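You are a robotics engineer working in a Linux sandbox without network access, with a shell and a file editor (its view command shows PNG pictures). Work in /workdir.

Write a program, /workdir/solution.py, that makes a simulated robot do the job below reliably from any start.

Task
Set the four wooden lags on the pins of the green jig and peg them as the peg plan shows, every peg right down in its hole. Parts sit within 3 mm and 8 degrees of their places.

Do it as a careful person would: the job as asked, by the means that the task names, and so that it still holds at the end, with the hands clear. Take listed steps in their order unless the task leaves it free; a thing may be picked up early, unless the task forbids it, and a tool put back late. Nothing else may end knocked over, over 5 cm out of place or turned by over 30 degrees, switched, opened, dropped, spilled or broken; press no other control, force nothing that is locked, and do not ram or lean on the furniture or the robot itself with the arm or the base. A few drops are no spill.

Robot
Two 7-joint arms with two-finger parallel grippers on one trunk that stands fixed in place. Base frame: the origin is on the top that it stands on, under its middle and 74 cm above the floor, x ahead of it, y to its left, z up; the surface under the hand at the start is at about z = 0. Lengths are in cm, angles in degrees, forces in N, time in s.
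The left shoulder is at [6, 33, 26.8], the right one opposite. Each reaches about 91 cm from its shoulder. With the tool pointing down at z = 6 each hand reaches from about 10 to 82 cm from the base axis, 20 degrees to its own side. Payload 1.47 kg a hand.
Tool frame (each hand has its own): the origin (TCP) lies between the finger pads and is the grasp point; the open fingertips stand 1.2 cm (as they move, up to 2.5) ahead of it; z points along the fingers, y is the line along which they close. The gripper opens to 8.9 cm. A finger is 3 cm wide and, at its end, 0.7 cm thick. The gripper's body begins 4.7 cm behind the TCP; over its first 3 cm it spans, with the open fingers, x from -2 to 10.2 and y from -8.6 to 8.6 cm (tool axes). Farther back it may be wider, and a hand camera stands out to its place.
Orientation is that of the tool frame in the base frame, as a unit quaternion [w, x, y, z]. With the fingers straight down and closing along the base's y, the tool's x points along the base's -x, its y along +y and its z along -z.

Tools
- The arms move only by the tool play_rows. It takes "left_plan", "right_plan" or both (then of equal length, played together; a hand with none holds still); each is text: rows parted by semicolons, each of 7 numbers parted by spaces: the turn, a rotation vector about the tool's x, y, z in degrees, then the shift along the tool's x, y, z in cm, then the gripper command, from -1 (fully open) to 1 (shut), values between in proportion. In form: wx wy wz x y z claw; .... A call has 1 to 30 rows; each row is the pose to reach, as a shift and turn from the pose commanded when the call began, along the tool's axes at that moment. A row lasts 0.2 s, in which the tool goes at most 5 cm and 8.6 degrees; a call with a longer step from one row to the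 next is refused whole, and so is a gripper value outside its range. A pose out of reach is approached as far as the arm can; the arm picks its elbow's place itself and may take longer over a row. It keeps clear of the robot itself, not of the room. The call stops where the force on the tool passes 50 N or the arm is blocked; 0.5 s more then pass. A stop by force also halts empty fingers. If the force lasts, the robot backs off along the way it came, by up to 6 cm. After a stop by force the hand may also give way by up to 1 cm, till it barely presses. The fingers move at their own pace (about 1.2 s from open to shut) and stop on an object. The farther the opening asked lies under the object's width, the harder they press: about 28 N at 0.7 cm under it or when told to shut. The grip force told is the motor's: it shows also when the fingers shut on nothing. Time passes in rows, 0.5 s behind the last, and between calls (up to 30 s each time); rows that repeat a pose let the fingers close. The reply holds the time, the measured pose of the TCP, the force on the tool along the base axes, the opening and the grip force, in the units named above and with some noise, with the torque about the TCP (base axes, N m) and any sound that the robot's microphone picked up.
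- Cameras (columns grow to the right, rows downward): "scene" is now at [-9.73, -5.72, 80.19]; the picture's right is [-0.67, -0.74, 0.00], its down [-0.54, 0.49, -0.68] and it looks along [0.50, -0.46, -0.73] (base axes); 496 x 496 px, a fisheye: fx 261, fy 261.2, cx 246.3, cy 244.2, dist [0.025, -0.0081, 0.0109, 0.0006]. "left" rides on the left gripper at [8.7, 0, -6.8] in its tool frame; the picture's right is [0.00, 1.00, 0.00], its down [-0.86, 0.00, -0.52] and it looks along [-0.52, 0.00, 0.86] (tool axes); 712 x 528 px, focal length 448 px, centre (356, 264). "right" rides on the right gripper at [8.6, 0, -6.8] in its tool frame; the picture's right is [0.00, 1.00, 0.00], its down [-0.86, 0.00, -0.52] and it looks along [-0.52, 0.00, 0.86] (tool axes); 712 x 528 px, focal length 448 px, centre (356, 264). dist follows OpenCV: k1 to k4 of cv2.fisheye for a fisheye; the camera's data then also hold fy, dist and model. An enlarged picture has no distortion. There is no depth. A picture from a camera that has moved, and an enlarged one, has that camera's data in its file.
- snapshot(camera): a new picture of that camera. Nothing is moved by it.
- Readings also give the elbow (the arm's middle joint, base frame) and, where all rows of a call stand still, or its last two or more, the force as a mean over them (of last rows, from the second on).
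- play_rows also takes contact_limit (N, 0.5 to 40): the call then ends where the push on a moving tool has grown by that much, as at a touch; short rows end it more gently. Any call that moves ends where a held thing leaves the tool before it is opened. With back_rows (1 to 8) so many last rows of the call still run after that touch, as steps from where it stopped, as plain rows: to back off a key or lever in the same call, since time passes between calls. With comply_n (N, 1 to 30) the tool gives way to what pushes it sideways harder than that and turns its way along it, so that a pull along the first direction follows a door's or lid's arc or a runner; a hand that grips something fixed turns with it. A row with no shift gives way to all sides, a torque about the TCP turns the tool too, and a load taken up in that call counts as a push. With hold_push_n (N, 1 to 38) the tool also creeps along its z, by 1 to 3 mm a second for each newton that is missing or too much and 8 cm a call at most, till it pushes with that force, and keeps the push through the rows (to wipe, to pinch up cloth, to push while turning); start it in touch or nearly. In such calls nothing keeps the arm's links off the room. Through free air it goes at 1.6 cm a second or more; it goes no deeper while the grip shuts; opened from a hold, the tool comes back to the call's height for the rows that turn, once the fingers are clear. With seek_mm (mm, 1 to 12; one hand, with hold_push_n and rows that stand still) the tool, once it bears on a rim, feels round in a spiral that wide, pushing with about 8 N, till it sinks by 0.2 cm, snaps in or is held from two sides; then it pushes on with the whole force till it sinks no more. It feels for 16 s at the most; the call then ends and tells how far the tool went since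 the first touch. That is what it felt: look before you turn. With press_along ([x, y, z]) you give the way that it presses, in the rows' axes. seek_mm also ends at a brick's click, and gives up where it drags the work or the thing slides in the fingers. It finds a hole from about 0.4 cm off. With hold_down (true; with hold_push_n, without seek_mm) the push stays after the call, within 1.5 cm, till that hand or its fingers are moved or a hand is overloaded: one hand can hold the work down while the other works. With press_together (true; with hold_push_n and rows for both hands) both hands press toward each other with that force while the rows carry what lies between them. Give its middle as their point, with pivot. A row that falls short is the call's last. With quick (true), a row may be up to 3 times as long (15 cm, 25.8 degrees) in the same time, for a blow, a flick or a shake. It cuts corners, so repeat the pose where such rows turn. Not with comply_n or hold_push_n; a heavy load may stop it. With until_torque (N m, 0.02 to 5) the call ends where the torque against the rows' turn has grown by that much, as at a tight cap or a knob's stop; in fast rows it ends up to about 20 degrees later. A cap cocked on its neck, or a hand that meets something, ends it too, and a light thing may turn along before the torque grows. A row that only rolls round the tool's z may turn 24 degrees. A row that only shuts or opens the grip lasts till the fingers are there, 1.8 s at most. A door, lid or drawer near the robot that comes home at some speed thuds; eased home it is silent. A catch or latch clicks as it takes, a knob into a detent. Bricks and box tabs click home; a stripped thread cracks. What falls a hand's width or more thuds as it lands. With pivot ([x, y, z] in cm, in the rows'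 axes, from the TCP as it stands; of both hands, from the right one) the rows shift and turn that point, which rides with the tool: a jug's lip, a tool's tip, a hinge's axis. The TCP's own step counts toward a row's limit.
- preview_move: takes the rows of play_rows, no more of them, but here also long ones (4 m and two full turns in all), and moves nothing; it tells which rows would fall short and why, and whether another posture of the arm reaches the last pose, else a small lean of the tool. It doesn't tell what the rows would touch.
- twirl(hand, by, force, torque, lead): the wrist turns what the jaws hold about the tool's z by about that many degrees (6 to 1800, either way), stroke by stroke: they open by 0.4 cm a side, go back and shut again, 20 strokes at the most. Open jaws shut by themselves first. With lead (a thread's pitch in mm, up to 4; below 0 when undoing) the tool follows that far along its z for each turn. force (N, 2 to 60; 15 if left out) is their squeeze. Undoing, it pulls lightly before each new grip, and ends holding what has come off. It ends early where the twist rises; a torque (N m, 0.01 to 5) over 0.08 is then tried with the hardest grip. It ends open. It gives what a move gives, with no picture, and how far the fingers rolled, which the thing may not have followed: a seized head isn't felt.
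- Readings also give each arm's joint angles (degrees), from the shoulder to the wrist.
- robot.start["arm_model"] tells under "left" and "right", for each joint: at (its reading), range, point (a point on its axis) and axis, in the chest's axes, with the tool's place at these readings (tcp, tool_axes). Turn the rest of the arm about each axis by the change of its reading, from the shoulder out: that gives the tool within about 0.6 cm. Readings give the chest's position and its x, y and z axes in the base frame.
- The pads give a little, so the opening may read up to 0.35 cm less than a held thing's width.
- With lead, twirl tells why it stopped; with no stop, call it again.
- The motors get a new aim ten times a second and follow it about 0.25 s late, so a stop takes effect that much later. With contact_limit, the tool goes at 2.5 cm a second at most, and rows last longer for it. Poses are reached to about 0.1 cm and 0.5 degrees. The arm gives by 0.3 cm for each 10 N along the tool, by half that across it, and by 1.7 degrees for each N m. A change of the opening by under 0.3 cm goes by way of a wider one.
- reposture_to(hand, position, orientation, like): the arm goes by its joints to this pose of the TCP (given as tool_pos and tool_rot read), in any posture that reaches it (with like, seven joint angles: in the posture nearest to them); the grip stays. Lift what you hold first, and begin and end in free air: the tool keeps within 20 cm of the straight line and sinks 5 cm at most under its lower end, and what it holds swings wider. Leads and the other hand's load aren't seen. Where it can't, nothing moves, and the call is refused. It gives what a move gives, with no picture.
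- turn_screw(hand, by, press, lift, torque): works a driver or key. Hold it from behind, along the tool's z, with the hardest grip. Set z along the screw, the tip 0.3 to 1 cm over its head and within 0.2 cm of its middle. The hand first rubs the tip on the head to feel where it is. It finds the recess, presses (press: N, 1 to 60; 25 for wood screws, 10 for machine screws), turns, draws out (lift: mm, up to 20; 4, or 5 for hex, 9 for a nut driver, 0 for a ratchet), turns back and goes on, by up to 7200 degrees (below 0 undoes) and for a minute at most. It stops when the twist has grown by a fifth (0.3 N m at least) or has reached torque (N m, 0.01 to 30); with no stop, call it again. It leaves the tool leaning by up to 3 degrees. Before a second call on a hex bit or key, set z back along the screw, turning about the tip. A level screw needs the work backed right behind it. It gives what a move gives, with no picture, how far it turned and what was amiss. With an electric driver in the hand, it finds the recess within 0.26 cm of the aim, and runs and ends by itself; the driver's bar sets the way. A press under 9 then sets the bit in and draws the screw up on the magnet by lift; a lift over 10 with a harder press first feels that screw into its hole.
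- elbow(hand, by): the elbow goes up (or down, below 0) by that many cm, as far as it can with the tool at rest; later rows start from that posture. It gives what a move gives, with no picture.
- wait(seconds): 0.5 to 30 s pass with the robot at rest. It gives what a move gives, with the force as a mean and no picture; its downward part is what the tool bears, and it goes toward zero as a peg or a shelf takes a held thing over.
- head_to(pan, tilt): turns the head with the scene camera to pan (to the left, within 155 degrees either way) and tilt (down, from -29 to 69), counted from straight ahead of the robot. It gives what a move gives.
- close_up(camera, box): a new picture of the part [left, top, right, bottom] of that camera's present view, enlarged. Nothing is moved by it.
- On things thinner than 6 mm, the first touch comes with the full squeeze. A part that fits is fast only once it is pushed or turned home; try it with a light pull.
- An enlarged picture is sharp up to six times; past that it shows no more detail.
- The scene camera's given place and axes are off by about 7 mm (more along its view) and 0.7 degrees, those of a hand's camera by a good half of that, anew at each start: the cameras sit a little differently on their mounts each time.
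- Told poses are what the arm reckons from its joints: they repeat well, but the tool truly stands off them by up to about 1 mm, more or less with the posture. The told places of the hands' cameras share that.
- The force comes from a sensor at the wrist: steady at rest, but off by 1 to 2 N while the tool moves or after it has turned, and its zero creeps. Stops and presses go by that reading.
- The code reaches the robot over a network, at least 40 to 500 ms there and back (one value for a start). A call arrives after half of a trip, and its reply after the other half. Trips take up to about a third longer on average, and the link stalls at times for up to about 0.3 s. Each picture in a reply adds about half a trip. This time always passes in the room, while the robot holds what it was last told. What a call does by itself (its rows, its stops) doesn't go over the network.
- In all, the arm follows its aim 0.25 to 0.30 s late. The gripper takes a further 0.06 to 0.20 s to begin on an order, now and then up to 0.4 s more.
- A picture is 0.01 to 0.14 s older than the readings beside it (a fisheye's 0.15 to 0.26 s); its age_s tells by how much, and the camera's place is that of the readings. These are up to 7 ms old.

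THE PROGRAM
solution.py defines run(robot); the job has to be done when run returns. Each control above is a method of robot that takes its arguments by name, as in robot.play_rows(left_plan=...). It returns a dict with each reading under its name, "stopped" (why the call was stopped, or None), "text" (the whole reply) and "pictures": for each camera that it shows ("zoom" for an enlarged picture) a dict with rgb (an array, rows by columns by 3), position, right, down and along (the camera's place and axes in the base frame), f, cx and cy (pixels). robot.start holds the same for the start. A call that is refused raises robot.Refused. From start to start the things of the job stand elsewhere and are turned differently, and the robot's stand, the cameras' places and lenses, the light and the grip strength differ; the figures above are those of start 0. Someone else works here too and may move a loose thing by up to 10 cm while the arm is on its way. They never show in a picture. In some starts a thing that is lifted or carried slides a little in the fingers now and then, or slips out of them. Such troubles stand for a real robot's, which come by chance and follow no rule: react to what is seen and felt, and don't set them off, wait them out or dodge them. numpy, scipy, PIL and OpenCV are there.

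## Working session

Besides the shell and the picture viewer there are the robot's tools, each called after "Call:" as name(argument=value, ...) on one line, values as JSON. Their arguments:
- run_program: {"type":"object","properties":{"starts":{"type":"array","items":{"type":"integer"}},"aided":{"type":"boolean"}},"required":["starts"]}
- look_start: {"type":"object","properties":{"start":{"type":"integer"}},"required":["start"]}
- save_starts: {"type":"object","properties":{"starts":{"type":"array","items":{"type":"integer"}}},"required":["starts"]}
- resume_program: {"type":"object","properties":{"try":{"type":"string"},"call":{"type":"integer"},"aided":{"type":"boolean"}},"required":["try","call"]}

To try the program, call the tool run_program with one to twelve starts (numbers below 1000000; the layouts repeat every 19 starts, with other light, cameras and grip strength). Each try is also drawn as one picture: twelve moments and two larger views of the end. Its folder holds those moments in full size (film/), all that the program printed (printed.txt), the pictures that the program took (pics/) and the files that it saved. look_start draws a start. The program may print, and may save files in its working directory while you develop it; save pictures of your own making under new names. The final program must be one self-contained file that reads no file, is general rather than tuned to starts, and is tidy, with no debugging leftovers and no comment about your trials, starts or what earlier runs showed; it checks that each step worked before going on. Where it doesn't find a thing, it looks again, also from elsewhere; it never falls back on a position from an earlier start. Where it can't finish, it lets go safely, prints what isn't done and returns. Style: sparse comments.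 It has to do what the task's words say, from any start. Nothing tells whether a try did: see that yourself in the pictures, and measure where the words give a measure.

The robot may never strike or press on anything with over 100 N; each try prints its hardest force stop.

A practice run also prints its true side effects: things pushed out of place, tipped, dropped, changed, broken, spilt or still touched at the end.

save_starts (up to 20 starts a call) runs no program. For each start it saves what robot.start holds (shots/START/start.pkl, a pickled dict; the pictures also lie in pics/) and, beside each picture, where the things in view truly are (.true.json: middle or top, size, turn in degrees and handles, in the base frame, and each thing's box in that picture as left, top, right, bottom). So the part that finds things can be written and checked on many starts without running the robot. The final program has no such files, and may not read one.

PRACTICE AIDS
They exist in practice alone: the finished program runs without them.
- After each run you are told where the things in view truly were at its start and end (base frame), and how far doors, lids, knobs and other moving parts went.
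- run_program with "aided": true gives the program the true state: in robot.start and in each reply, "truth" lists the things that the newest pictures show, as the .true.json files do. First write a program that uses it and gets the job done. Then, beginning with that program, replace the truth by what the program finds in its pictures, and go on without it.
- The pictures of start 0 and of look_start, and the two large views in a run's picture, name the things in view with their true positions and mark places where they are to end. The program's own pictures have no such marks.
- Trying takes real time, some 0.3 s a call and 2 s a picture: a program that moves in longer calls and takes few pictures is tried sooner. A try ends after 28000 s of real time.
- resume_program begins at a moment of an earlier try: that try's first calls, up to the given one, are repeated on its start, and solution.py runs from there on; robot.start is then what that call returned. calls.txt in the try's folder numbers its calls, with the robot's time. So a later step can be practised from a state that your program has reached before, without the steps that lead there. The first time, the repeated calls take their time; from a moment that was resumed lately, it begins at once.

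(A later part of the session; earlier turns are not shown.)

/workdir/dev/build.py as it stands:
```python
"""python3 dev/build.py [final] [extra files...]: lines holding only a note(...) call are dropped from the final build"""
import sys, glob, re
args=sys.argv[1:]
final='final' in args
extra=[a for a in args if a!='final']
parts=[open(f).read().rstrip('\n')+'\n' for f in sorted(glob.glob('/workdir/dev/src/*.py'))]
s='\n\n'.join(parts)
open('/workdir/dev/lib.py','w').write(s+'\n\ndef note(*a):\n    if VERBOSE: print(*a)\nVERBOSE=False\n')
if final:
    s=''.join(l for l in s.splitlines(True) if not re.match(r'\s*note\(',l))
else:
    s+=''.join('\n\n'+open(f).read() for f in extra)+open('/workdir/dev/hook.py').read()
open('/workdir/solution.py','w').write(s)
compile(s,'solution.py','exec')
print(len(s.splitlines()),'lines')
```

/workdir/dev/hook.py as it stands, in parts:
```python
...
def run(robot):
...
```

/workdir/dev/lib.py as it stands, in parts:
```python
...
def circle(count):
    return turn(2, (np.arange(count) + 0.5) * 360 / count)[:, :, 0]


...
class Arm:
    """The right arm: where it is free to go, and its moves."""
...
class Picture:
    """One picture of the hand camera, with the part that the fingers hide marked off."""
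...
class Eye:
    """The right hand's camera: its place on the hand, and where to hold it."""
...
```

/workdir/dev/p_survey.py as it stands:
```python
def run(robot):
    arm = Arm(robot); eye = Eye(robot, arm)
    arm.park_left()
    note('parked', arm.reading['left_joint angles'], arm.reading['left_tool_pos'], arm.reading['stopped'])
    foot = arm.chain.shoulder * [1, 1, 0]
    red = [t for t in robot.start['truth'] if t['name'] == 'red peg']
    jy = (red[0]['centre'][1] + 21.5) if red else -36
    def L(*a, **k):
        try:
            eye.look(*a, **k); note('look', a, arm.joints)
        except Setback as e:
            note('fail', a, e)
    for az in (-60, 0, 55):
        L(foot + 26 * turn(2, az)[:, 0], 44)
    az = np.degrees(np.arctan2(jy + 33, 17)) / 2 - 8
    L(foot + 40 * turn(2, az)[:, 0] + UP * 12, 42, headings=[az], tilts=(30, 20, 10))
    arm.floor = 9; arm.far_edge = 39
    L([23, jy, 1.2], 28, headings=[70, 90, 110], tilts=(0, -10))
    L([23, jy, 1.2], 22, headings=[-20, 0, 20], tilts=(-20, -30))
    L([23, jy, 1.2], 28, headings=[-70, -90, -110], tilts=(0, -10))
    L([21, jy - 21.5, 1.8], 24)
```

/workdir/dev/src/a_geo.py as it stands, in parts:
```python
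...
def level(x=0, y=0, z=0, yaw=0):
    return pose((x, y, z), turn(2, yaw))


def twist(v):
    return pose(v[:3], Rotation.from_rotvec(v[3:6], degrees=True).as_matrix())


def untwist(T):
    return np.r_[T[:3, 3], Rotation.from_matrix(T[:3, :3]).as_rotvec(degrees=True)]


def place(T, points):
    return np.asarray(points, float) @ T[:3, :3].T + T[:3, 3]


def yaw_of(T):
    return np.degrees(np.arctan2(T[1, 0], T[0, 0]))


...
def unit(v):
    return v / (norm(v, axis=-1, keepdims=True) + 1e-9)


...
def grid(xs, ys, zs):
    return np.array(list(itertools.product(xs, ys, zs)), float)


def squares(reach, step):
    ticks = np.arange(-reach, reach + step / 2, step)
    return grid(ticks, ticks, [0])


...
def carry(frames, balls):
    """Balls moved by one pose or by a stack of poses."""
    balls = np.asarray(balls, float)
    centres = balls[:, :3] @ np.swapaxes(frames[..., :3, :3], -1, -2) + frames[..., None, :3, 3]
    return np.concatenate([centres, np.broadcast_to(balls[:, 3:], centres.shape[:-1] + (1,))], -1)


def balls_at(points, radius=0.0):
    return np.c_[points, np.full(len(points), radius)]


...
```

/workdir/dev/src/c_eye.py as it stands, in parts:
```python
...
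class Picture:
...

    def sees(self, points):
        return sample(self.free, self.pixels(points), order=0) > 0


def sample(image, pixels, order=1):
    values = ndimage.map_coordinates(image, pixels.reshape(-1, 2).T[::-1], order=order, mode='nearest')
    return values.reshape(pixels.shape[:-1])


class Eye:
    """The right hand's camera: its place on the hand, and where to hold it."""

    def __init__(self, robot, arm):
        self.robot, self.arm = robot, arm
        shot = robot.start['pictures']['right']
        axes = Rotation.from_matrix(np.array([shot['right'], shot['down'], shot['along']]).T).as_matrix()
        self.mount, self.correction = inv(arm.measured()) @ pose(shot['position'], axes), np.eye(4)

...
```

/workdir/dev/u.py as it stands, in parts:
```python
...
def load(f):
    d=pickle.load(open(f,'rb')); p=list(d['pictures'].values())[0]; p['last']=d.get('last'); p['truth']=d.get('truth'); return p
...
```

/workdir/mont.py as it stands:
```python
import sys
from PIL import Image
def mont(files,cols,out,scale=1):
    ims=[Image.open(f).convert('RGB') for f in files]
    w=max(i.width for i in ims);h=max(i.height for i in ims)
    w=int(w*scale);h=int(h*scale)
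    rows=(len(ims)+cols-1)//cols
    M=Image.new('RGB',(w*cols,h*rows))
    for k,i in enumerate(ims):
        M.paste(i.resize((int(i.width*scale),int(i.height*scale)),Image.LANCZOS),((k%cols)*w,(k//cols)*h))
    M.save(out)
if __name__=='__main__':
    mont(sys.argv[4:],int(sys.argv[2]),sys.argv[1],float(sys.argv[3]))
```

Call:
run_program(starts=[0,1,2], aided=true)

```text
start 0: the program ran to its end; ended at 27 s after 18 calls; force stops 0; side effects: none; picture: runs/008_start0/film.png
truly, at the start (base frame, cm): dobby lag middle [8.2, -15.8, 0.7], turned -84.0 degrees; black peg middle [13.0, -60.5, 2.2], turned -90.0 degrees; black peg middle [13.0, -64.5, 2.2], turned -90.0 degrees; black peg middle [13.0, -68.5, 2.2], turned -90.0 degrees; red peg middle [29.0, -64.5, 2.2], turned -90.0 degrees; dobby lag middle [18.1, -14.0, 0.7], turned -93.0 degrees; black peg middle [17.0, -60.5, 2.2], turned -90.0 degrees; black peg middle [17.0, -64.5, 2.2], turned -90.0 degrees; black peg middle [17.0, -68.5, 2.2], turned -90.0 degrees; dobby lag middle [25.7, -18.2, 0.7], turned -91.0 degrees; black peg middle [21.0, -60.5, 2.2], turned -90.0 degrees; black peg middle [21.0, -64.5, 2.2], turned -90.0 degrees; black peg middle [21.0, -68.5, 2.2], turned -90.0 degrees; dobby lag middle [33.9, -24.4, 0.7], turned -72.0 degrees; black peg middle [25.0, -60.5, 2.2], turned -90.0 degrees; black peg middle [25.0, -64.5, 2.2], turned -90.0 degrees
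truly, at the end (base frame, cm): dobby lag middle [8.2, -15.8, 0.7], turned -84.0 degrees; black peg middle [13.0, -60.5, 2.2], turned -90.0 degrees; black peg middle [13.0, -64.5, 2.2], turned -90.0 degrees; black peg middle [13.0, -68.5, 2.2], turned -90.0 degrees; red peg middle [29.0, -64.5, 2.2], turned -90.0 degrees; dobby lag middle [18.1, -14.0, 0.7], turned -93.0 degrees; black peg middle [17.0, -60.5, 2.2], turned -90.0 degrees; black peg middle [17.0, -64.5, 2.2], turned -90.0 degrees; black peg middle [17.0, -68.5, 2.2], turned -90.0 degrees; dobby lag middle [25.7, -18.2, 0.7], turned -91.0 degrees; black peg middle [21.0, -60.5, 2.2], turned -90.0 degrees; black peg middle [21.0, -64.5, 2.2], turned -90.0 degrees; black peg middle [21.0, -68.5, 2.2], turned -90.0 degrees; dobby lag middle [33.9, -24.4, 0.7], turned -72.0 degrees; black peg middle [25.0, -60.5, 2.2], turned -90.0 degrees; black peg middle [25.0, -64.5, 2.2], turned -90.0 degrees

start 1: the program ran to its end; ended at 30 s after 18 calls; force stops 0; side effects: none; picture: runs/008_start1/film.png
truly, at the start (base frame, cm): dobby lag middle [11.2, -11.0, 0.7], turned -98.0 degrees; black peg middle [13.0, -50.5, 2.2], turned -90.0 degrees; black peg middle [13.0, -54.5, 2.2], turned -90.0 degrees; black peg middle [13.0, -58.5, 2.2], turned -90.0 degrees; red peg middle [29.0, -54.5, 2.2], turned -90.0 degrees; dobby lag middle [18.9, -6.2, 0.7], turned -87.0 degrees; black peg middle [17.0, -50.5, 2.2], turned -90.0 degrees; black peg middle [17.0, -54.5, 2.2], turned -90.0 degrees; black peg middle [17.0, -58.5, 2.2], turned -90.0 degrees; dobby lag middle [24.6, -4.2, 0.7], turned -89.0 degrees; black peg middle [21.0, -50.5, 2.2], turned -90.0 degrees; black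 peg middle [21.0, -54.5, 2.2], turned -90.0 degrees; black peg middle [21.0, -58.5, 2.2], turned -90.0 degrees; dobby lag middle [30.5, -5.8, 0.7], turned -94.0 degrees; black peg middle [25.0, -50.5, 2.2], turned -90.0 degrees; black peg middle [25.0, -54.5, 2.2], turned -90.0 degrees
truly, at the end (base frame, cm): dobby lag middle [11.2, -11.0, 0.7], turned -98.0 degrees; black peg middle [13.0, -50.5, 2.2], turned -90.0 degrees; black peg middle [13.0, -54.5, 2.2], turned -90.0 degrees; black peg middle [13.0, -58.5, 2.2], turned -90.0 degrees; red peg middle [29.0, -54.5, 2.2], turned -90.0 degrees; dobby lag middle [18.9, -6.2, 0.7], turned -87.0 degrees; black peg middle [17.0, -50.5, 2.2], turned -90.0 degrees; black peg middle [17.0, -54.5, 2.2], turned -90.0 degrees; black peg middle [17.0, -58.5, 2.2], turned -90.0 degrees; dobby lag middle [24.6, -4.2, 0.7], turned -89.0 degrees; black peg middle [21.0, -50.5, 2.2], turned -90.0 degrees; black peg middle [21.0, -54.5, 2.2], turned -90.0 degrees; black peg middle [21.0, -58.5, 2.2], turned -90.0 degrees; dobby lag middle [30.5, -5.8, 0.7], turned -94.0 degrees; black peg middle [25.0, -50.5, 2.2], turned -90.0 degrees; black peg middle [25.0, -54.5, 2.2], turned -90.0 degrees

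start 2: the program ran to its end; ended at 35 s after 18 calls; force stops 0; side effects: none; picture: runs/008_start2/film.png
truly, at the start (base frame, cm): dobby lag middle [8.0, -5.2, 0.7], turned -94.0 degrees; black peg middle [13.0, -45.5, 2.2], turned -90.0 degrees; black peg middle [13.0, -49.5, 2.2], turned -90.0 degrees; black peg middle [13.0, -53.5, 2.2], turned -90.0 degrees; red peg middle [29.0, -49.5, 2.2], turned -90.0 degrees; dobby lag middle [18.1, -0.2, 0.7], turned -95.0 degrees; black peg middle [17.0, -45.5, 2.2], turned -90.0 degrees; black peg middle [17.0, -49.5, 2.2], turned -90.0 degrees; black peg middle [17.0, -53.5, 2.2], turned -90.0 degrees; dobby lag middle [23.9, -2.4, 0.7], turned -89.0 degrees; black peg middle [21.0, -45.5, 2.2], turned -90.0 degrees; black peg middle [21.0, -49.5, 2.2], turned -90.0 degrees; black peg middle [21.0, -53.5, 2.2], turned -90.0 degrees; dobby lag middle [29.5, 2.5, 0.7], turned -89.0 degrees; black peg middle [25.0, -45.5, 2.2], turned -90.0 degrees; black peg middle [25.0, -49.5, 2.2], turned -90.0 degrees
truly, at the end (base frame, cm): dobby lag middle [8.0, -5.2, 0.7], turned -94.0 degrees; black peg middle [13.0, -45.5, 2.2], turned -90.0 degrees; black peg middle [13.0, -49.5, 2.2], turned -90.0 degrees; black peg middle [13.0, -53.5, 2.2], turned -90.0 degrees; red peg middle [29.0, -49.5, 2.2], turned -90.0 degrees; dobby lag middle [18.1, -0.2, 0.7], turned -95.0 degrees; black peg middle [17.0, -45.5, 2.2], turned -90.0 degrees; black peg middle [17.0, -49.5, 2.2], turned -90.0 degrees; black peg middle [17.0, -53.5, 2.2], turned -90.0 degrees; dobby lag middle [23.9, -2.4, 0.7], turned -89.0 degrees; black peg middle [21.0, -45.5, 2.2], turned -90.0 degrees; black peg middle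 [21.0, -49.5, 2.2], turned -90.0 degrees; black peg middle [21.0, -53.5, 2.2], turned -90.0 degrees; dobby lag middle [29.5, 2.5, 0.7], turned -89.0 degrees; black peg middle [25.0, -45.5, 2.2], turned -90.0 degrees; black peg middle [25.0, -49.5, 2.2], turned -90.0 degrees
```

```bash
cd /workdir && cat runs/008_start0/notes.txt runs/008_start2/notes.txt; ls runs/008_start0/pics | head -30; python3 mont.py v/a.png 4 0.55 $(ls runs/008_start2/pics/00[1-9]_right.png) $(ls runs/008_start0/pics/00[1-4]_right.png)
```

```text
[4s c1 p0] parked [21.5, -28.1, -11.8, 92.6, -6.1, 114.8, -171.5] [32.97, 32.95, 51.81] None
[6s c3 p1] look (array([ 19.  , -55.52,   0.  ]), 44) [-40.  -19.4   3.2 119.5 -17.8 104.8 141.9]
[8s c5 p2] look (array([ 32., -33.,   0.]), 44) [ 17.7 -19.5   5.1 119.7 -17.4 104.5 141.3]
[10s c7 p3] look (array([ 20.91, -11.7 ,   0.  ]), 44) [ 69.  -14.5   3.7 114.5 -13.6 107.7 151.5]
[14s c9 p4] look (array([ 42.76, -48.78,  12.  ]), 42) [-22.9 -65.   -0.1 147.8  -0.5  55.7   0.4]
[18s c12 p5] look ([23, -43.0, 1.2], 28) [ -60.   -34.6   -4.8  155.5   19.4   81.9 -140.1]
[21s c14 p6] look ([23, -43.0, 1.2], 22) [-24.5 -52.   -1.9 173.6  -1.   57.6 -45.3]
[25s c16 p7] look ([23, -43.0, 1.2], 28) [  9.6 -47.4   3.2 163.6 -24.3  81.9 128.5]
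[27s c18 p8] look ([21, -64.5, 1.8], 24) [-45.4 -26.2   2.4 159.5 -41.9  47.3 106.2]
[27s c18 p8] END cpu 0.87
[4s c1 p0] parked [21.0, -27.8, -11.6, 92.3, -5.9, 114.8, -171.7] [33.04, 32.94, 51.83] None
[6s c3 p1] look (array([ 19.  , -55.51,   0.  ]), 44) [-31.  -28.    1.3 127.3 -23.2 100.9 129.7]
[9s c5 p2] look (array([ 32.  , -32.99,   0.  ]), 44) [ 20.5 -13.3  -3.5 113.1 -13.1 108.8 156. ]
[12s c7 p3] look (array([ 20.91, -11.69,   0.  ]), 44) [ 68.  -14.5   4.5 114.6 -13.4 107.6 151.2]
[17s c9 p4] look (array([ 46.  , -32.85,  12.  ]), 42) [  0.4 -64.8  -0.3 147.5  -0.2  56.2   0.1]
[22s c12 p5] look ([23, -28.0, 1.2], 28) [ -36.6  -55.4    2.1  166.9   26.8   88.4 -131.1]
[27s c14 p6] look ([23, -28.0, 1.2], 22) [ 15.9 -57.2   0.9 175.5   0.8  60.4  -4.2]
[31s c16 p7] look ([23, -28.0, 1.2], 28) [ 59.  -47.1   1.7 162.7 -22.1  85.8 135.8]
[34s c18 p8] look ([21, -49.5, 1.8], 24) [ -9.  -44.4   0.8 168.2 -30.   71.1 125.2]
[34s c18 p8] END cpu 0.99
000_left.json
000_left.png
000_right.json
000_right.png
000_scene.json
000_scene.png
004_right.json
004_right.png
006_right.json
006_right.png
008_right.json
008_right.png
011_right.json
011_right.png
014_right.json
014_right.png
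017_right.json
017_right.png
019_right.json
019_right.png
022_right.json
022_right.png
```

View /workdir/v/a.png

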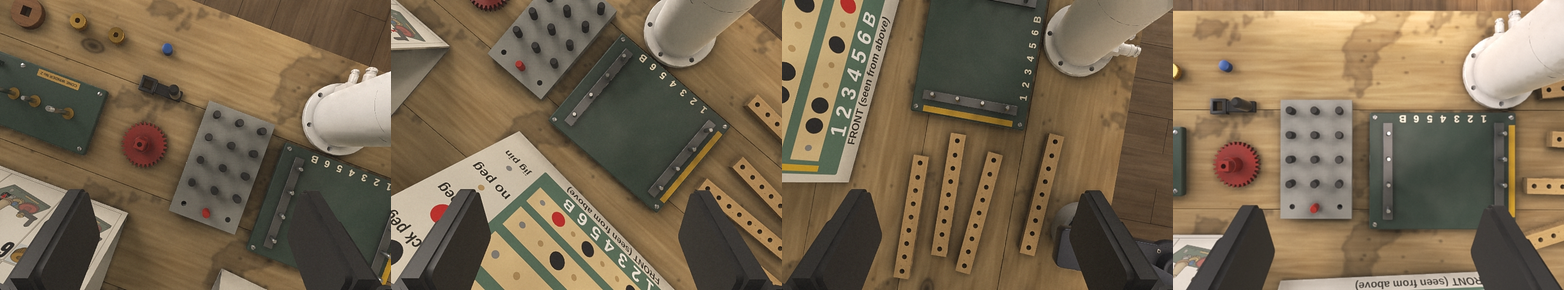

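```bash
cd /workdir && cat > dev/L.py <<'E'
import sys, glob, pickle, types
sys.path.insert(0,'/workdir/dev')
from lib import *
import lib
from PIL import Image
np.set_printoptions(precision=3, suppress=True, linewidth=190)
class FakeEye: pass
def load_run(d, corr=True):
    if not d.startswith('/'): d='/workdir/runs/'+d
    L=pickle.load(open(d+'/log.pkl','rb'))
    rob=types.SimpleNamespace(start=L['start'])
    arm=Arm(rob); eye=Eye(rob,arm)
    files=sorted(f for f in glob.glob(d+'/pics/*.png') if not f.split('/')[-1].startswith('000_'))
    files.sort(key=lambda f:int(f.split('/')[-1].split('_')[0]))
    es=[e for e in L['log'] if 'shot' in e]
    if corr and es: eye.correction=es[-1]['correction']
    class Pics:
        def __len__(s): return len(es)
        def __getitem__(s,k):
            e=es[k-1]; shot=dict(e['shot']); shot['rgb']=np.array(Image.open(files[k-1]).convert('RGB'))
            p=Picture(eye,shot,e['opening']); p.truth=e['out'].get('truth'); return p
    return types.SimpleNamespace(P=Pics(),arm=arm,eye=eye,log=L['log'],start=L['start'],files=files,n=len(es))
def load_old(run,names):
    import u
    s=pickle.load(open(f"/workdir/shots/{run.split('start')[1]}/start.pkl",'rb')); rob=types.SimpleNamespace(start=s)
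    eye=Eye(rob,Arm(rob)); out=[]
    for n in names.split():
        p=u.load(f'/workdir/runs/{run}/{n}.pkl'); out.append(Picture(eye,p,p['last']['right_opening']))
    return eye,out
def save(ims,cols=2,sc=1.0,f='/workdir/v/a.png'):
    ims=[np.clip(i,0,255).astype(np.uint8) for i in ims]
    ims=[np.dstack([i]*3) if i.ndim==2 else i for i in ims]
    h=max(i.shape[0] for i in ims); w=max(i.shape[1] for i in ims)
    ims=[np.pad(i,((0,h-i.shape[0]),(0,w-i.shape[1]),(0,0))) for i in ims]
    while len(ims)%cols: ims.append(ims[0]*0)
    M=np.vstack([np.hstack(ims[i:i+cols]) for i in range(0,len(ims),cols)])
    if sc!=1: M=cv2.resize(M,None,fx=sc,fy=sc,interpolation=cv2.INTER_AREA if sc<1 else cv2.INTER_CUBIC)
    Image.fromarray(M).save(f)
def dots(im,uv,col=(255,0,255),r=1):
    for x,y in np.asarray(uv).reshape(-1,2):
        if abs(x)<5000 and abs(y)<5000: cv2.circle(im,(int(round(x*16)),int(round(y*16))),int(r*16),col,-1,cv2.LINE_AA,4)
    return im
def u8(p): return np.ascontiguousarray(p.rgb.astype(np.uint8))
E
python3 - <<'E'
import sys; sys.path.insert(0,'dev')
from L import *
R=load_run('008_start2'); R0=load_run('008_start0'); R1=load_run('008_start1')
ims=[]
e,old=load_old('005_start0','p1 p3')
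for p in [R.P[4],R0.P[4],R1.P[4],R.P[5],R.P[6],R.P[7],R.P[8]]+old:
    im=u8(p); c,_=cv2.findContours(p.free,cv2.RETR_LIST,cv2.CHAIN_APPROX_NONE); cv2.drawContours(im,c,-1,(255,0,255),1); ims.append(im)
save(ims,3,0.7)
E
```

```text
(no output)
```

View /workdir/v/a.png

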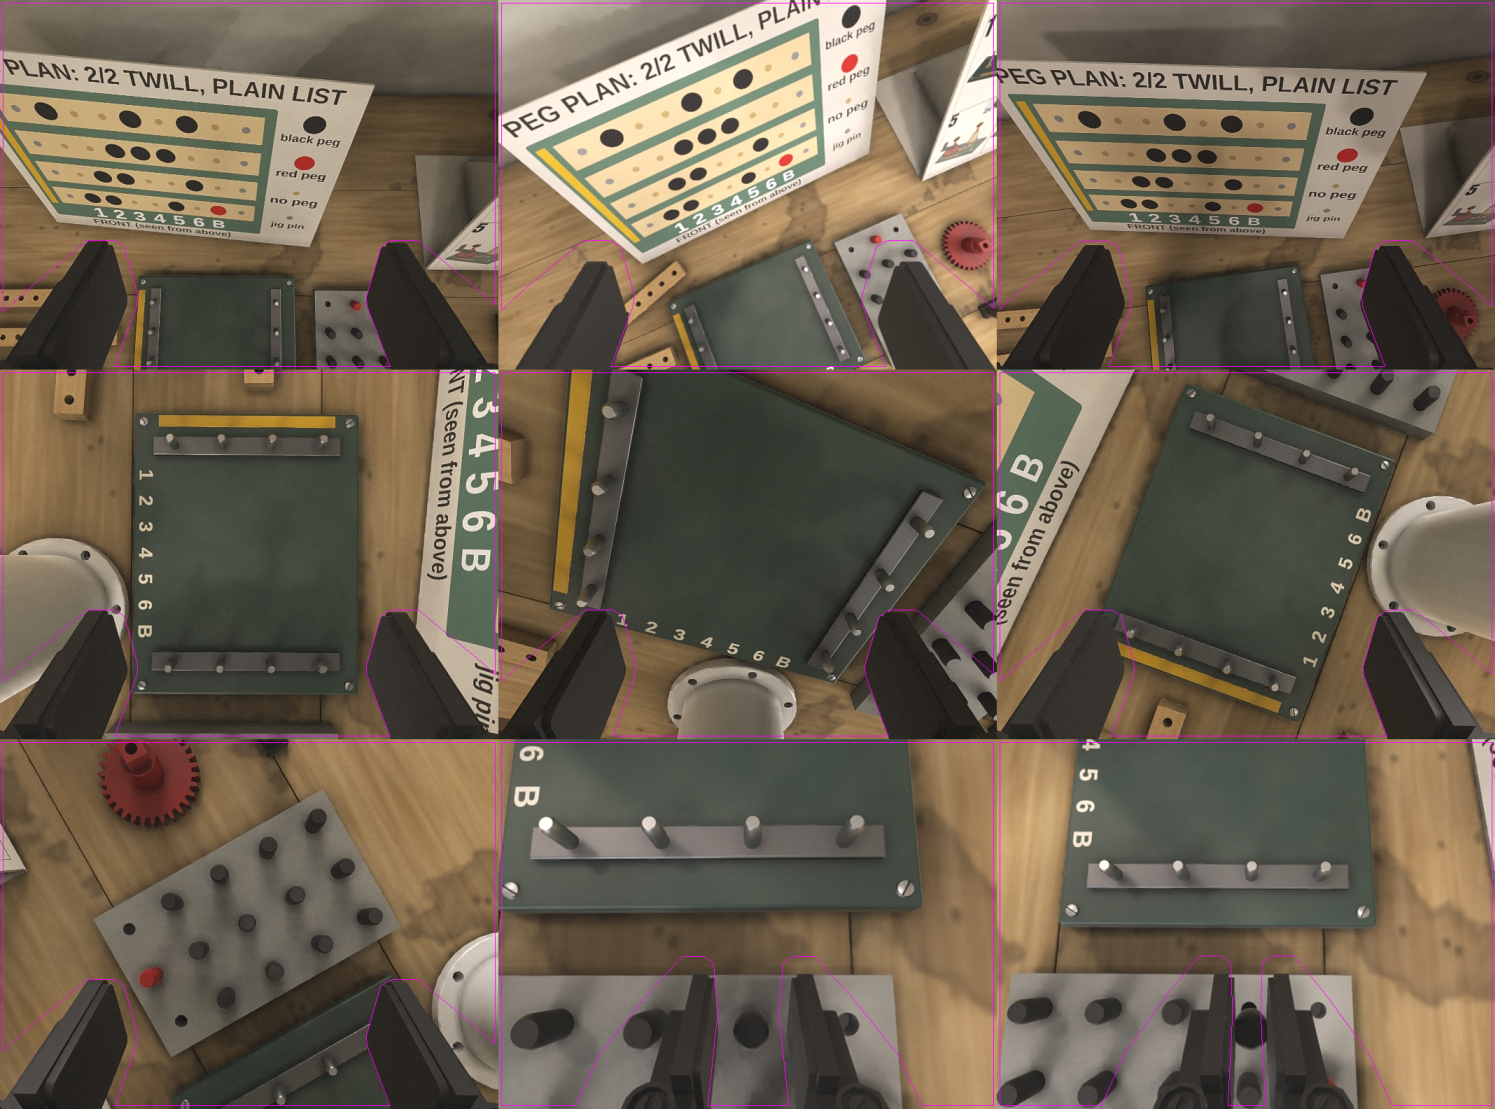

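```bash
cd /workdir && cat > dev/src/d_fit.py <<'E'
# Fitting models to pictures

Shape = namedtuple('Shape', 'corners tone count')  # convex; tone is 1 if brighter than its ground, else -1
Model = namedtuple('Model', 'shapes colour')
Fit = namedtuple('Fit', 'frame share')
FLAT, UPRIGHT, LEANING, FREE = (0, 1, 5), (0, 1, 2), (0, 1, 2, 3, 4), (0, 1, 2, 3, 4, 5)


def slab(half, heights, x=0.0, y=0.0):
    return grid([x - half[0], x + half[0]], [y - half[1], y + half[1]], heights)


def disc(radius, z, x=0.0, y=0.0):
    return circle(32) * radius + [x, y, z]


def outline(picture, model, frame):
    """Points on a model's outlines, and for each the way toward the brighter side in the picture."""
    points, across = [], []
    for corners, tone, count in model.shapes:
        pixels = picture.pixels(place(frame, corners))
        ring = cv2.convexHull(pixels.astype(np.float32), returnPoints=False).ravel()
        ring = np.r_[ring, ring[0]]
        steps = np.diff(pixels[ring], axis=0)
        run_length = np.r_[0, np.cumsum(norm(steps, axis=1) + 1e-6)]
        k, share = np.divmod(np.interp((np.arange(count) + 0.5) / count * run_length[-1], run_length,
                                       np.arange(len(ring))), 1)
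        k = k.astype(int)
        points.append(corners[ring[k]] + share[:, None] * np.diff(corners[ring], axis=0)[k])
        across.append(unit(steps[k]) @ [[0, tone], [-tone, 0]])
    return np.vstack(points), np.vstack(across)


def likeness(picture, model, frames, width=2.0):
    """For each of several nearby poses, how well the picture's edges agree with the model (at most 1)."""
    frames = np.asarray(frames)
    points, across = outline(picture, model, frames[len(frames) // 2])
    pixels = picture.pixels(carry(frames, balls_at(points))[..., :3])
    image = picture.shade(model.colour)
    bright, dark = sample(image, pixels + width * across), sample(image, pixels - width * across)
    seen = sample(picture.free, pixels, order=0)
    agreement = np.tanh(8 * (bright - dark) / (abs(bright) + abs(dark) + 20))
    return (agreement * seen).sum(1) / np.maximum(seen.sum(1), 0.25 * len(points))


def best_shift(picture, model, frame, reach, step, yaws=(0,)):
    frames = np.array([frame @ level(yaw=yaw) for yaw in yaws])[None].repeat(len(squares(reach, step)), 0)
    frames[..., :3, 3] += squares(reach, step)[:, None]
    frames = frames.reshape(-1, 4, 4)
    scores = likeness(picture, model, frames, max(1.5, 0.8 * step * picture.scale(frame)))
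    return Fit(frames[scores.argmax()], scores.max())


def edges(picture, model, frame, reach):
    """The visible outline points, the steepest rise near each, the way across it and whether it is distinct."""
    points, across = outline(picture, model, frame)
    seen = picture.sees(place(frame, points))
    points, across = points[seen], across[seen]
    pixels = picture.pixels(place(frame, points))
    span = int(2 * max(reach * picture.scale(frame), 2)) + 4
    offsets = np.arange(-span, span + 1) / 2
    profile = sample(picture.shade(model.colour), pixels[:, None] + offsets[:, None] * across[:, None])
    slope = ndimage.gaussian_filter1d(profile, 1.6, order=1, axis=1, mode='nearest')
    peak = slope[:, 4:-4].argmax(1) + 4
    low, top, high = (slope[np.arange(len(peak)), peak + k] for k in (-1, 0, 1))
    offset = offsets[peak] + np.clip((high - low) / np.maximum(2 * top - low - high, 1e-6), -1, 1) / 4
    return points, pixels + offset[:, None] * across, across, (top > 0.9) & (top >= np.maximum(low, high))


def misfit(pictures, found, frame, nudge=np.eye(4)):
    """Distances in pixels between the edges found and the model's."""
    return np.concatenate([((picture.pixels(place(frame, points), picture.frame @ nudge) - pixels) * across).sum(1)[ok]
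                           for picture, (points, pixels, across, ok) in zip(pictures, found)])


def fit(pictures, model, frame, free=FLAT, reach=0.3):
    """Refines a pose along its free axes; the share is that of the visible outline which lies on an edge."""
    axes = np.eye(6)[list(free)]
    for window in (reach, reach / 2, min(reach / 2, 0.08)):
        found = [edges(picture, model, frame, window) for picture in pictures]

        def errors(v):
            return np.r_[misfit(pictures, found, frame @ twist(v @ axes)), v * (axes @ [1, 1, 1, 0.05, 0.05, 0.05]) / 2]

        rough = least_squares(errors, np.zeros(len(axes)), loss='soft_l1', max_nfev=12).x
        frame = frame @ twist(least_squares(errors, rough, loss='cauchy', f_scale=0.7, max_nfev=12).x @ axes)
    visible = max(sum(len(points) for points, *_ in found), 0.2 * sum(shape.count for shape in model.shapes))
    return Fit(frame, (abs(misfit(pictures, found, frame)) < 1.3).sum() / visible)

E
python3 - <<'E'
s=open('/workdir/dev/src/c_eye.py').read()
s=s.replace('''    def sees(self, points):''','''    def scale(self, frame):
        return self.focal / norm(frame[:3, 3] - self.frame[:3, 3])

    def shade(self, colour):
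        return self.rgb @ np.float32(colour)

    def sees(self, points):''')
open('/workdir/dev/src/c_eye.py','w').write(s)
E
python3 dev/build.py dev/p_survey.py
cat > dev/jigfit.py <<'E'
import sys; sys.path.insert(0,'dev')
from L import *
sets=[]
for r,jy in (('008_start0',-43),('008_start1',-33),('008_start2',-28)):
    R=load_run(r); sets.append((R.eye,[R.P[k] for k in (2,5,6,7)],level(23,jy)))
for r in ('005_start0','005_start10'):
    e,P=load_old(r,'j0 j1 j2 j3 j4 j5 p0 p1 p3'); d=pickle.load(open(f'runs/{r}/cal.pkl','rb')); e.correction=twist(d[:6]); sets.append((e,P,level(23,-43)))
names='sx sy sat ptop rx ry rat rtop hx hy pinz pinr piny pitch scx scy scz scr'.split()
c=np.array([7.8,.5,11.7,1.2,7.9,.75,9.4,1.5,10.0,12.8,3.4,.28,9.4,4.2,9.2,11.7,1.25,.4])
def model(c):
    sx,sy,sat,ptop,rx,ry,rat,rtop,hx,hy,pinz,pinr,piny,pitch,scx,scy,scz,scr=c
    return [[Shape(slab((sx,sy),[ptop],y=sat),1,80)],[Shape(slab((rx,ry),[rtop],y=s*rat),1,60) for s in(1,-1)],[Shape(slab((hx,hy),[0.05,ptop-.05]),-1,120)],
      [Shape(disc(pinr,pinz,k*pitch,s*piny),1,12) for s in(1,-1) for k in(-1.5,-.5,.5,1.5)],[Shape(disc(scr,scz,k*scx,s*scy),1,16) for s in(1,-1) for k in(1,-1)]]
if __name__=='__main__':
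    ims=[]
    for e,P,F in sets[3:]:
        for p in (P[2],P[4]):
            im=cv2.resize(u8(p),None,fx=1.5,fy=1.5,interpolation=cv2.INTER_CUBIC)
            pts,ac=outline(p,Model(sum(model(c),[]),(1,0,0)),F); px=p.pixels(place(F,pts)); dots(im,(px+.5)*1.5-.5); dots(im,(px+3*ac+.5)*1.5-.5,(0,255,255),.3); ims.append(im[:550])
    save(ims,2,.9)
E
python3 dev/jigfit.py
```

```text
683 lines
```

View /workdir/v/a.png

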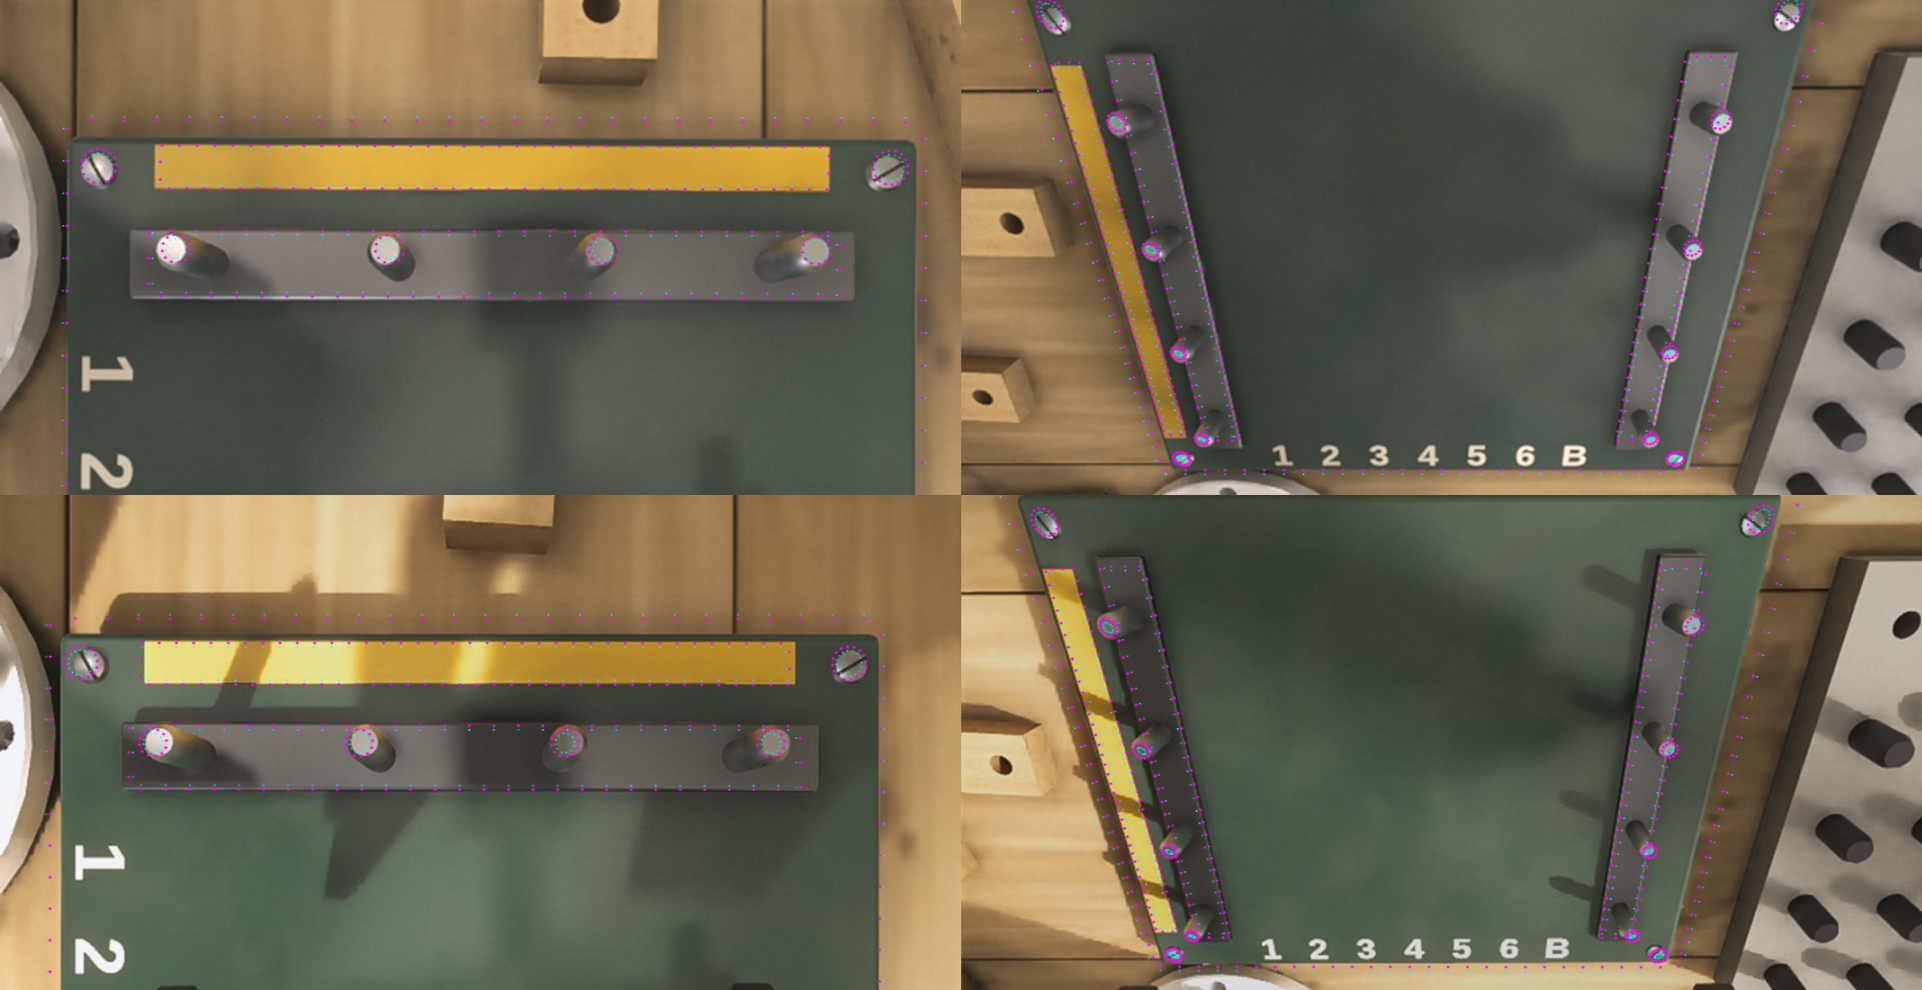

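```bash
cd /workdir && cat > dev/src/d_fit.py <<'E'
# Fitting models to pictures. A model is a list of convex shapes, each with a mix of red, green and
# blue that is stronger inside it than around it.

Shape = namedtuple('Shape', 'corners colour count')
Fit = namedtuple('Fit', 'frame share')
FLAT, UPRIGHT, LEANING, FREE = (0, 1, 5), (0, 1, 2), (0, 1, 2, 3, 4), (0, 1, 2, 3, 4, 5)


def slab(half, heights, x=0.0, y=0.0):
    return grid([x - half[0], x + half[0]], [y - half[1], y + half[1]], heights)


def disc(radius, z, x=0.0, y=0.0):
    return circle(32) * radius + [x, y, z]


def outline(picture, model, frame):
    """Points on a model's outlines, the way inward from each in the picture, and their colours."""
    points, inward, colours = [], [], []
    for corners, colour, count in model:
        pixels = picture.pixels(place(frame, corners))
        ring = cv2.convexHull(pixels.astype(np.float32), returnPoints=False).ravel()
        ring = np.r_[ring, ring[0]]
        steps = np.diff(pixels[ring], axis=0)
        gone = np.r_[0, np.cumsum(norm(steps, axis=1) + 1e-6)]
        spots = np.interp((np.arange(count) + 0.5) / count * gone[-1], gone, np.arange(len(ring)))
        k = spots.astype(int)
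        points.append(corners[ring[k]] + (spots - k)[:, None] * np.diff(corners[ring], axis=0)[k])
        inward.append(unit(steps[k]) @ [[0, 1], [-1, 0]])
        colours += [colour] * count
    return np.vstack(points), np.vstack(inward), np.array(colours, np.float32)


def likeness(picture, model, frames, width=2.0):
    """For each of several nearby poses, how well the picture's edges agree with the model (at most 1)."""
    frames = np.asarray(frames)
    points, inward, colours = outline(picture, model, frames[len(frames) // 2])
    pixels = picture.pixels(carry(frames, balls_at(points))[..., :3])
    inside, outside = sample(picture.rgb, pixels + width * inward), sample(picture.rgb, pixels - width * inward)
    contrast = ((inside - outside) * colours).sum(-1) / ((inside + outside).mean(-1) + 20)
    seen = sample(picture.free, pixels) > 0
    return (np.tanh(8 * contrast) * seen).sum(1) / np.maximum(seen.sum(1), 0.25 * len(points))


def best_shift(picture, model, frame, reach, step, yaws=(0,)):
    shifts = squares(reach, step)
    frames = np.array([frame @ level(yaw=yaw) for yaw in yaws])[None].repeat(len(shifts), 0)
    frames[..., :3, 3] += shifts[:, None]
    frames = frames.reshape(-1, 4, 4)
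    scores = likeness(picture, model, frames, max(1.5, 0.8 * step * picture.scale(frame)))
    return Fit(frames[scores.argmax()], scores.max())


def edges(picture, model, frame, reach):
    """The visible outline points, the steepest edge near each, the way across it and whether it is distinct."""
    traced = outline(picture, model, frame)
    points, inward, colours = (part[picture.sees(place(frame, traced[0]))] for part in traced)
    pixels = picture.pixels(place(frame, points))
    span = int(2 * max(reach * picture.scale(frame), 2)) + 4
    offsets = np.arange(-span, span + 1) / 2
    profile = sample(picture.rgb, pixels[:, None] + offsets[:, None] * inward[:, None])
    slope = ndimage.gaussian_filter1d((profile * colours[:, None]).sum(-1), 1.6, order=1, axis=1, mode='nearest')
    peak = slope[:, 4:-4].argmax(1) + 4
    low, top, high = (slope[np.arange(len(peak)), peak + k] for k in (-1, 0, 1))
    offset = offsets[peak] + np.clip((high - low) / np.maximum(2 * top - low - high, 1e-6), -1, 1) / 4
    return points, pixels + offset[:, None] * inward, inward, (top > 0.9) & (top >= np.maximum(low, high))


def misfit(pictures, found, frame, nudge=np.eye(4)):
    """Distances in pixels between the edges found and the model's."""
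    return np.concatenate([((picture.pixels(place(frame, points), picture.frame @ nudge) - pixels) * inward).sum(1)[ok]
                           for picture, (points, pixels, inward, ok) in zip(pictures, found)])


def solve(errors, count):
    rough = least_squares(errors, np.zeros(count), loss='soft_l1', max_nfev=15).x
    return least_squares(errors, rough, loss='cauchy', f_scale=0.7, max_nfev=15).x


def fit(pictures, model, frame, free=FLAT, reach=0.3):
    """Refines a pose along its free axes; the share is that of the visible outline which lies on an edge."""
    axes = np.eye(6)[list(free)]
    stiffness = axes @ [0.5, 0.5, 0.5, 0.03, 0.03, 0.03]
    for window in (reach, reach / 2, min(reach / 2, 0.08)):
        found = [edges(picture, model, frame, window) for picture in pictures]
        step = solve(lambda v: np.r_[misfit(pictures, found, frame @ twist(v @ axes)), v * stiffness], len(axes))
        frame = frame @ twist(step @ axes)
    visible = max(sum(len(points) for points, *_ in found), 0.2 * sum(shape.count for shape in model))
    return Fit(frame, (abs(misfit(pictures, found, frame)) < 1.3).sum() / visible)

E
python3 - <<'E'
s=open('/workdir/dev/src/c_eye.py').read()
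s=s.replace('''    def shade(self, colour):
        return self.rgb @ np.float32(colour)

''','').replace("self.pixels(points), order=0) > 0","self.pixels(points)) > 0")
a=s.index('def sample('); b=s.index('class Eye')
s=s[:a]+'''def sample(image, pixels):
    count = pixels.size // 2
    spots = np.resize(np.r_[pixels.ravel(), 0, 0].astype(np.float32), (count // 512 + 1, 512, 2))
    values = cv2.remap(image, spots, None, cv2.INTER_LINEAR, borderMode=cv2.BORDER_REPLICATE)
    return values.reshape(-1, *image.shape[2:])[:count].reshape(pixels.shape[:-1] + image.shape[2:])


'''+s[b:]
open('/workdir/dev/src/c_eye.py','w').write(s)
s=open('/workdir/dev/jigfit.py').read()
s=s[:s.index("c=np.array")]+'''c=np.array([7.8,.5,11.7,1.2,8.1,.75,9.4,1.5,9.8,12.3,3.4,.28,9.4,4.2,9.1,11.6,1.25,.4])
def model(c):
    sx,sy,sat,ptop,rx,ry,rat,rtop,hx,hy,pinz,pinr,piny,pitch,scx,scy,scz,scr=c
    return [[Shape(slab((sx,sy),[ptop],y=sat),(1,0,0),80)],[Shape(slab((rx,ry),[ptop,rtop],y=s*rat),(1,-1.7,.7),60) for s in(1,-1)],[Shape(slab((hx,hy),[0.05,ptop-.05]),(-1,0,1),120)],
      [Shape(disc(pinr,pinz,k*pitch,s*piny),(0,1,0),12) for s in(1,-1) for k in(-1.5,-.5,.5,1.5)],[Shape(disc(scr,scz,k*scx,s*scy),(1,0,0),16) for s in(1,-1) for k in(1,-1)]]
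def calib(e,P,F,M,wins=(.6,.3,.15,.1)):
    for w in wins:
        found=[edges(p,M,F,w) for p in P]
        v=solve(lambda v:np.r_[misfit(P,found,F@level(v[6],v[7],0,v[8]),twist(v[:6])),v*.3],9)
        e.correction=e.correction@twist(v[:6]); F=F@level(v[6],v[7],0,v[8])
    return F
if __name__=='__main__':
  for it in range(4):
    sets=[(e,P,calib(e,P,F,sum(model(c),[]))) for e,P,F in sets]
    # constants: linearise each shape's points through hull support
    obs=[]
    for e,P,F in sets:
        for p in P:
            for si,sh in enumerate(sum(model(c),[])):
                pts,px,inw,ok=edges(p,[sh],F,.2 if it<2 else .1)
                if ok.sum(): obs.append((p,F,si,px[ok],inw[ok]))
    def err(v):
        M=sum(model(c+v),[])
        return np.r_[np.concatenate([(p.pixels(place(F,M[si].corners))@inw.T).min(0)-(px*inw).sum(1) for p,F,si,px,inw in obs]),v*.5,(c+v)[[12,13]]*1e3-[9400,4200]]
    c=c+solve(err,len(c)); print(dict(zip(names,c.round(3).tolist())))
  for e,P,F in sets:
    print(untwist(e.correction),F[:2,3],'%.2f'%yaw_of(F))
    for g in model(c):
        found=[edges(p,g,F,.15) for p in P]; r=misfit(P,found,F); print('   %d/%d med %.2f mad %.2f'%(len(r),sum(len(f[0]) for f in found),np.median(r),np.median(abs(r))),end='')
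    print()
    for p in P: f=fit([p],sum(model(c),[]),F); print('    ',(f.frame[:2,3]-F[:2,3]).round(2),'%.2f %.2f'%(yaw_of(f.frame),f.share),end='')
    print()
'''
open('/workdir/dev/jigfit.py','w').write(s)
E
python3 dev/build.py dev/p_survey.py; time python3 dev/jigfit.py
```

```text
683 lines
{'sx': 7.806, 'sy': 0.511, 'sat': 11.713, 'ptop': 1.14, 'rx': 8.125, 'ry': 0.744, 'rat': 9.385, 'rtop': 1.6, 'hx': 9.884, 'hy': 12.396, 'pinz': 3.366, 'pinr': 0.284, 'piny': 9.377, 'pitch': 4.182, 'scx': 9.066, 'scy': 11.568, 'scz': 1.281, 'scr': 0.361}
{'sx': 7.82, 'sy': 0.512, 'sat': 11.712, 'ptop': 1.124, 'rx': 8.122, 'ry': 0.74, 'rat': 9.385, 'rtop': 1.617, 'hx': 9.9, 'hy': 12.417, 'pinz': 3.373, 'pinr': 0.284, 'piny': 9.378, 'pitch': 4.182, 'scx': 9.063, 'scy': 11.568, 'scz': 1.292, 'scr': 0.361}
{'sx': 7.825, 'sy': 0.513, 'sat': 11.711, 'ptop': 1.12, 'rx': 8.125, 'ry': 0.742, 'rat': 9.386, 'rtop': 1.616, 'hx': 9.906, 'hy': 12.423, 'pinz': 3.378, 'pinr': 0.283, 'piny': 9.379, 'pitch': 4.183, 'scx': 9.065, 'scy': 11.571, 'scz': 1.299, 'scr': 0.361}
{'sx': 7.827, 'sy': 0.512, 'sat': 11.711, 'ptop': 1.122, 'rx': 8.129, 'ry': 0.744, 'rat': 9.388, 'rtop': 1.616, 'hx': 9.908, 'hy': 12.426, 'pinz': 3.381, 'pinr': 0.283, 'piny': 9.38, 'pitch': 4.183, 'scx': 9.066, 'scy': 11.572, 'scz': 1.302, 'scr': 0.362}
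[-0.102 -0.382  0.935  0.009 -0.285 -0.064] [ 22.936 -43.059] -0.06
   303/303 med 0.13 mad 0.17   359/457 med 0.11 mad 0.54   409/409 med 0.11 mad 0.45   352/359 med 0.16 mad 0.37   189/192 med 0.11 mad 0.31
     [0.02 0.02] -0.11 0.91     [0.03 0.  ] -0.03 0.91     [-0.05  0.  ] -0.00 0.80     [-0.   -0.01] -0.02 0.90
[ 0.139 -0.091  0.27  -0.403 -0.148 -0.154] [ 23.097 -33.069] 0.18
   314/314 med -0.11 mad 0.19   278/477 med -0.01 mad 0.55   441/455 med 0.08 mad 0.37   382/384 med -0.03 mad 0.23   232/240 med 0.01 mad 0.27
     [-0.01 -0.01] 0.21 0.87     [-0.01  0.  ] 0.15 0.83     [ 0.01 -0.01] 0.20 0.80     [0.01 0.02] 0.18 0.85
[-0.136  0.078  0.404 -0.124  0.555 -0.863] [ 22.962 -28.157] 0.59
   303/303 med 0.02 mad 0.16   290/472 med 0.42 mad 0.73   436/442 med 0.21 mad 0.55   383/384 med 0.11 mad 0.43   216/224 med 0.03 mad 0.36
     [ 0.03 -0.01] 0.64 0.78     [0.01 0.02] 0.57 0.86     [-0.03 -0.01] 0.55 0.74     [ 0.01 -0.  ] 0.57 0.88
[-0.147 -0.318  0.907  0.219 -0.216 -0.059] [ 22.918 -43.017] -0.01
   319/320 med 0.05 mad 0.18   574/763 med -0.10 mad 0.70   598/639 med -0.01 mad 0.39   581/600 med 0.01 mad 0.38   329/342 med 0.08 mad 0.35
     [-0.01  0.  ] -0.04 0.89     [ 0.02 -0.02] -0.08 0.88     [0.01 0.  ] -0.03 0.92     [-0.01 -0.05] -0.04 0.74     [-0.03 -0.01] 0.01 0.85     [ 0.01 -0.  ] 0.03 0.84     [-0.    0.01] 0.03 0.75     [-0.01  0.  ] 0.01 0.69     [0.   0.02] -0.03 0.85
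[ 0.339 -0.284  0.325  0.278 -0.214  0.024] [ 23.1   -42.921] -0.05
   316/320 med 0.13 mad 0.31   559/763 med -0.18 mad 0.53   613/665 med 0.03 mad 0.60   520/600 med 0.04 mad 0.53   328/349 med -0.16 mad 0.65
     [0.01 0.01] 0.00 0.85     [-0.02  0.02] -0.15 0.88     [-0.01 -0.  ] -0.09 0.90     [-0.1   0.08] 0.03 0.62     [-0.03  0.02] -0.03 0.71     [-0.01 -0.02] -0.06 0.64     [ 0.03 -0.01] -0.07 0.86     [ 0.01 -0.  ] -0.07 0.79     [ 0.03 -0.  ] -0.07 0.92
real	0m14.408s
user	0m23.286s
sys	0m0.176s
```

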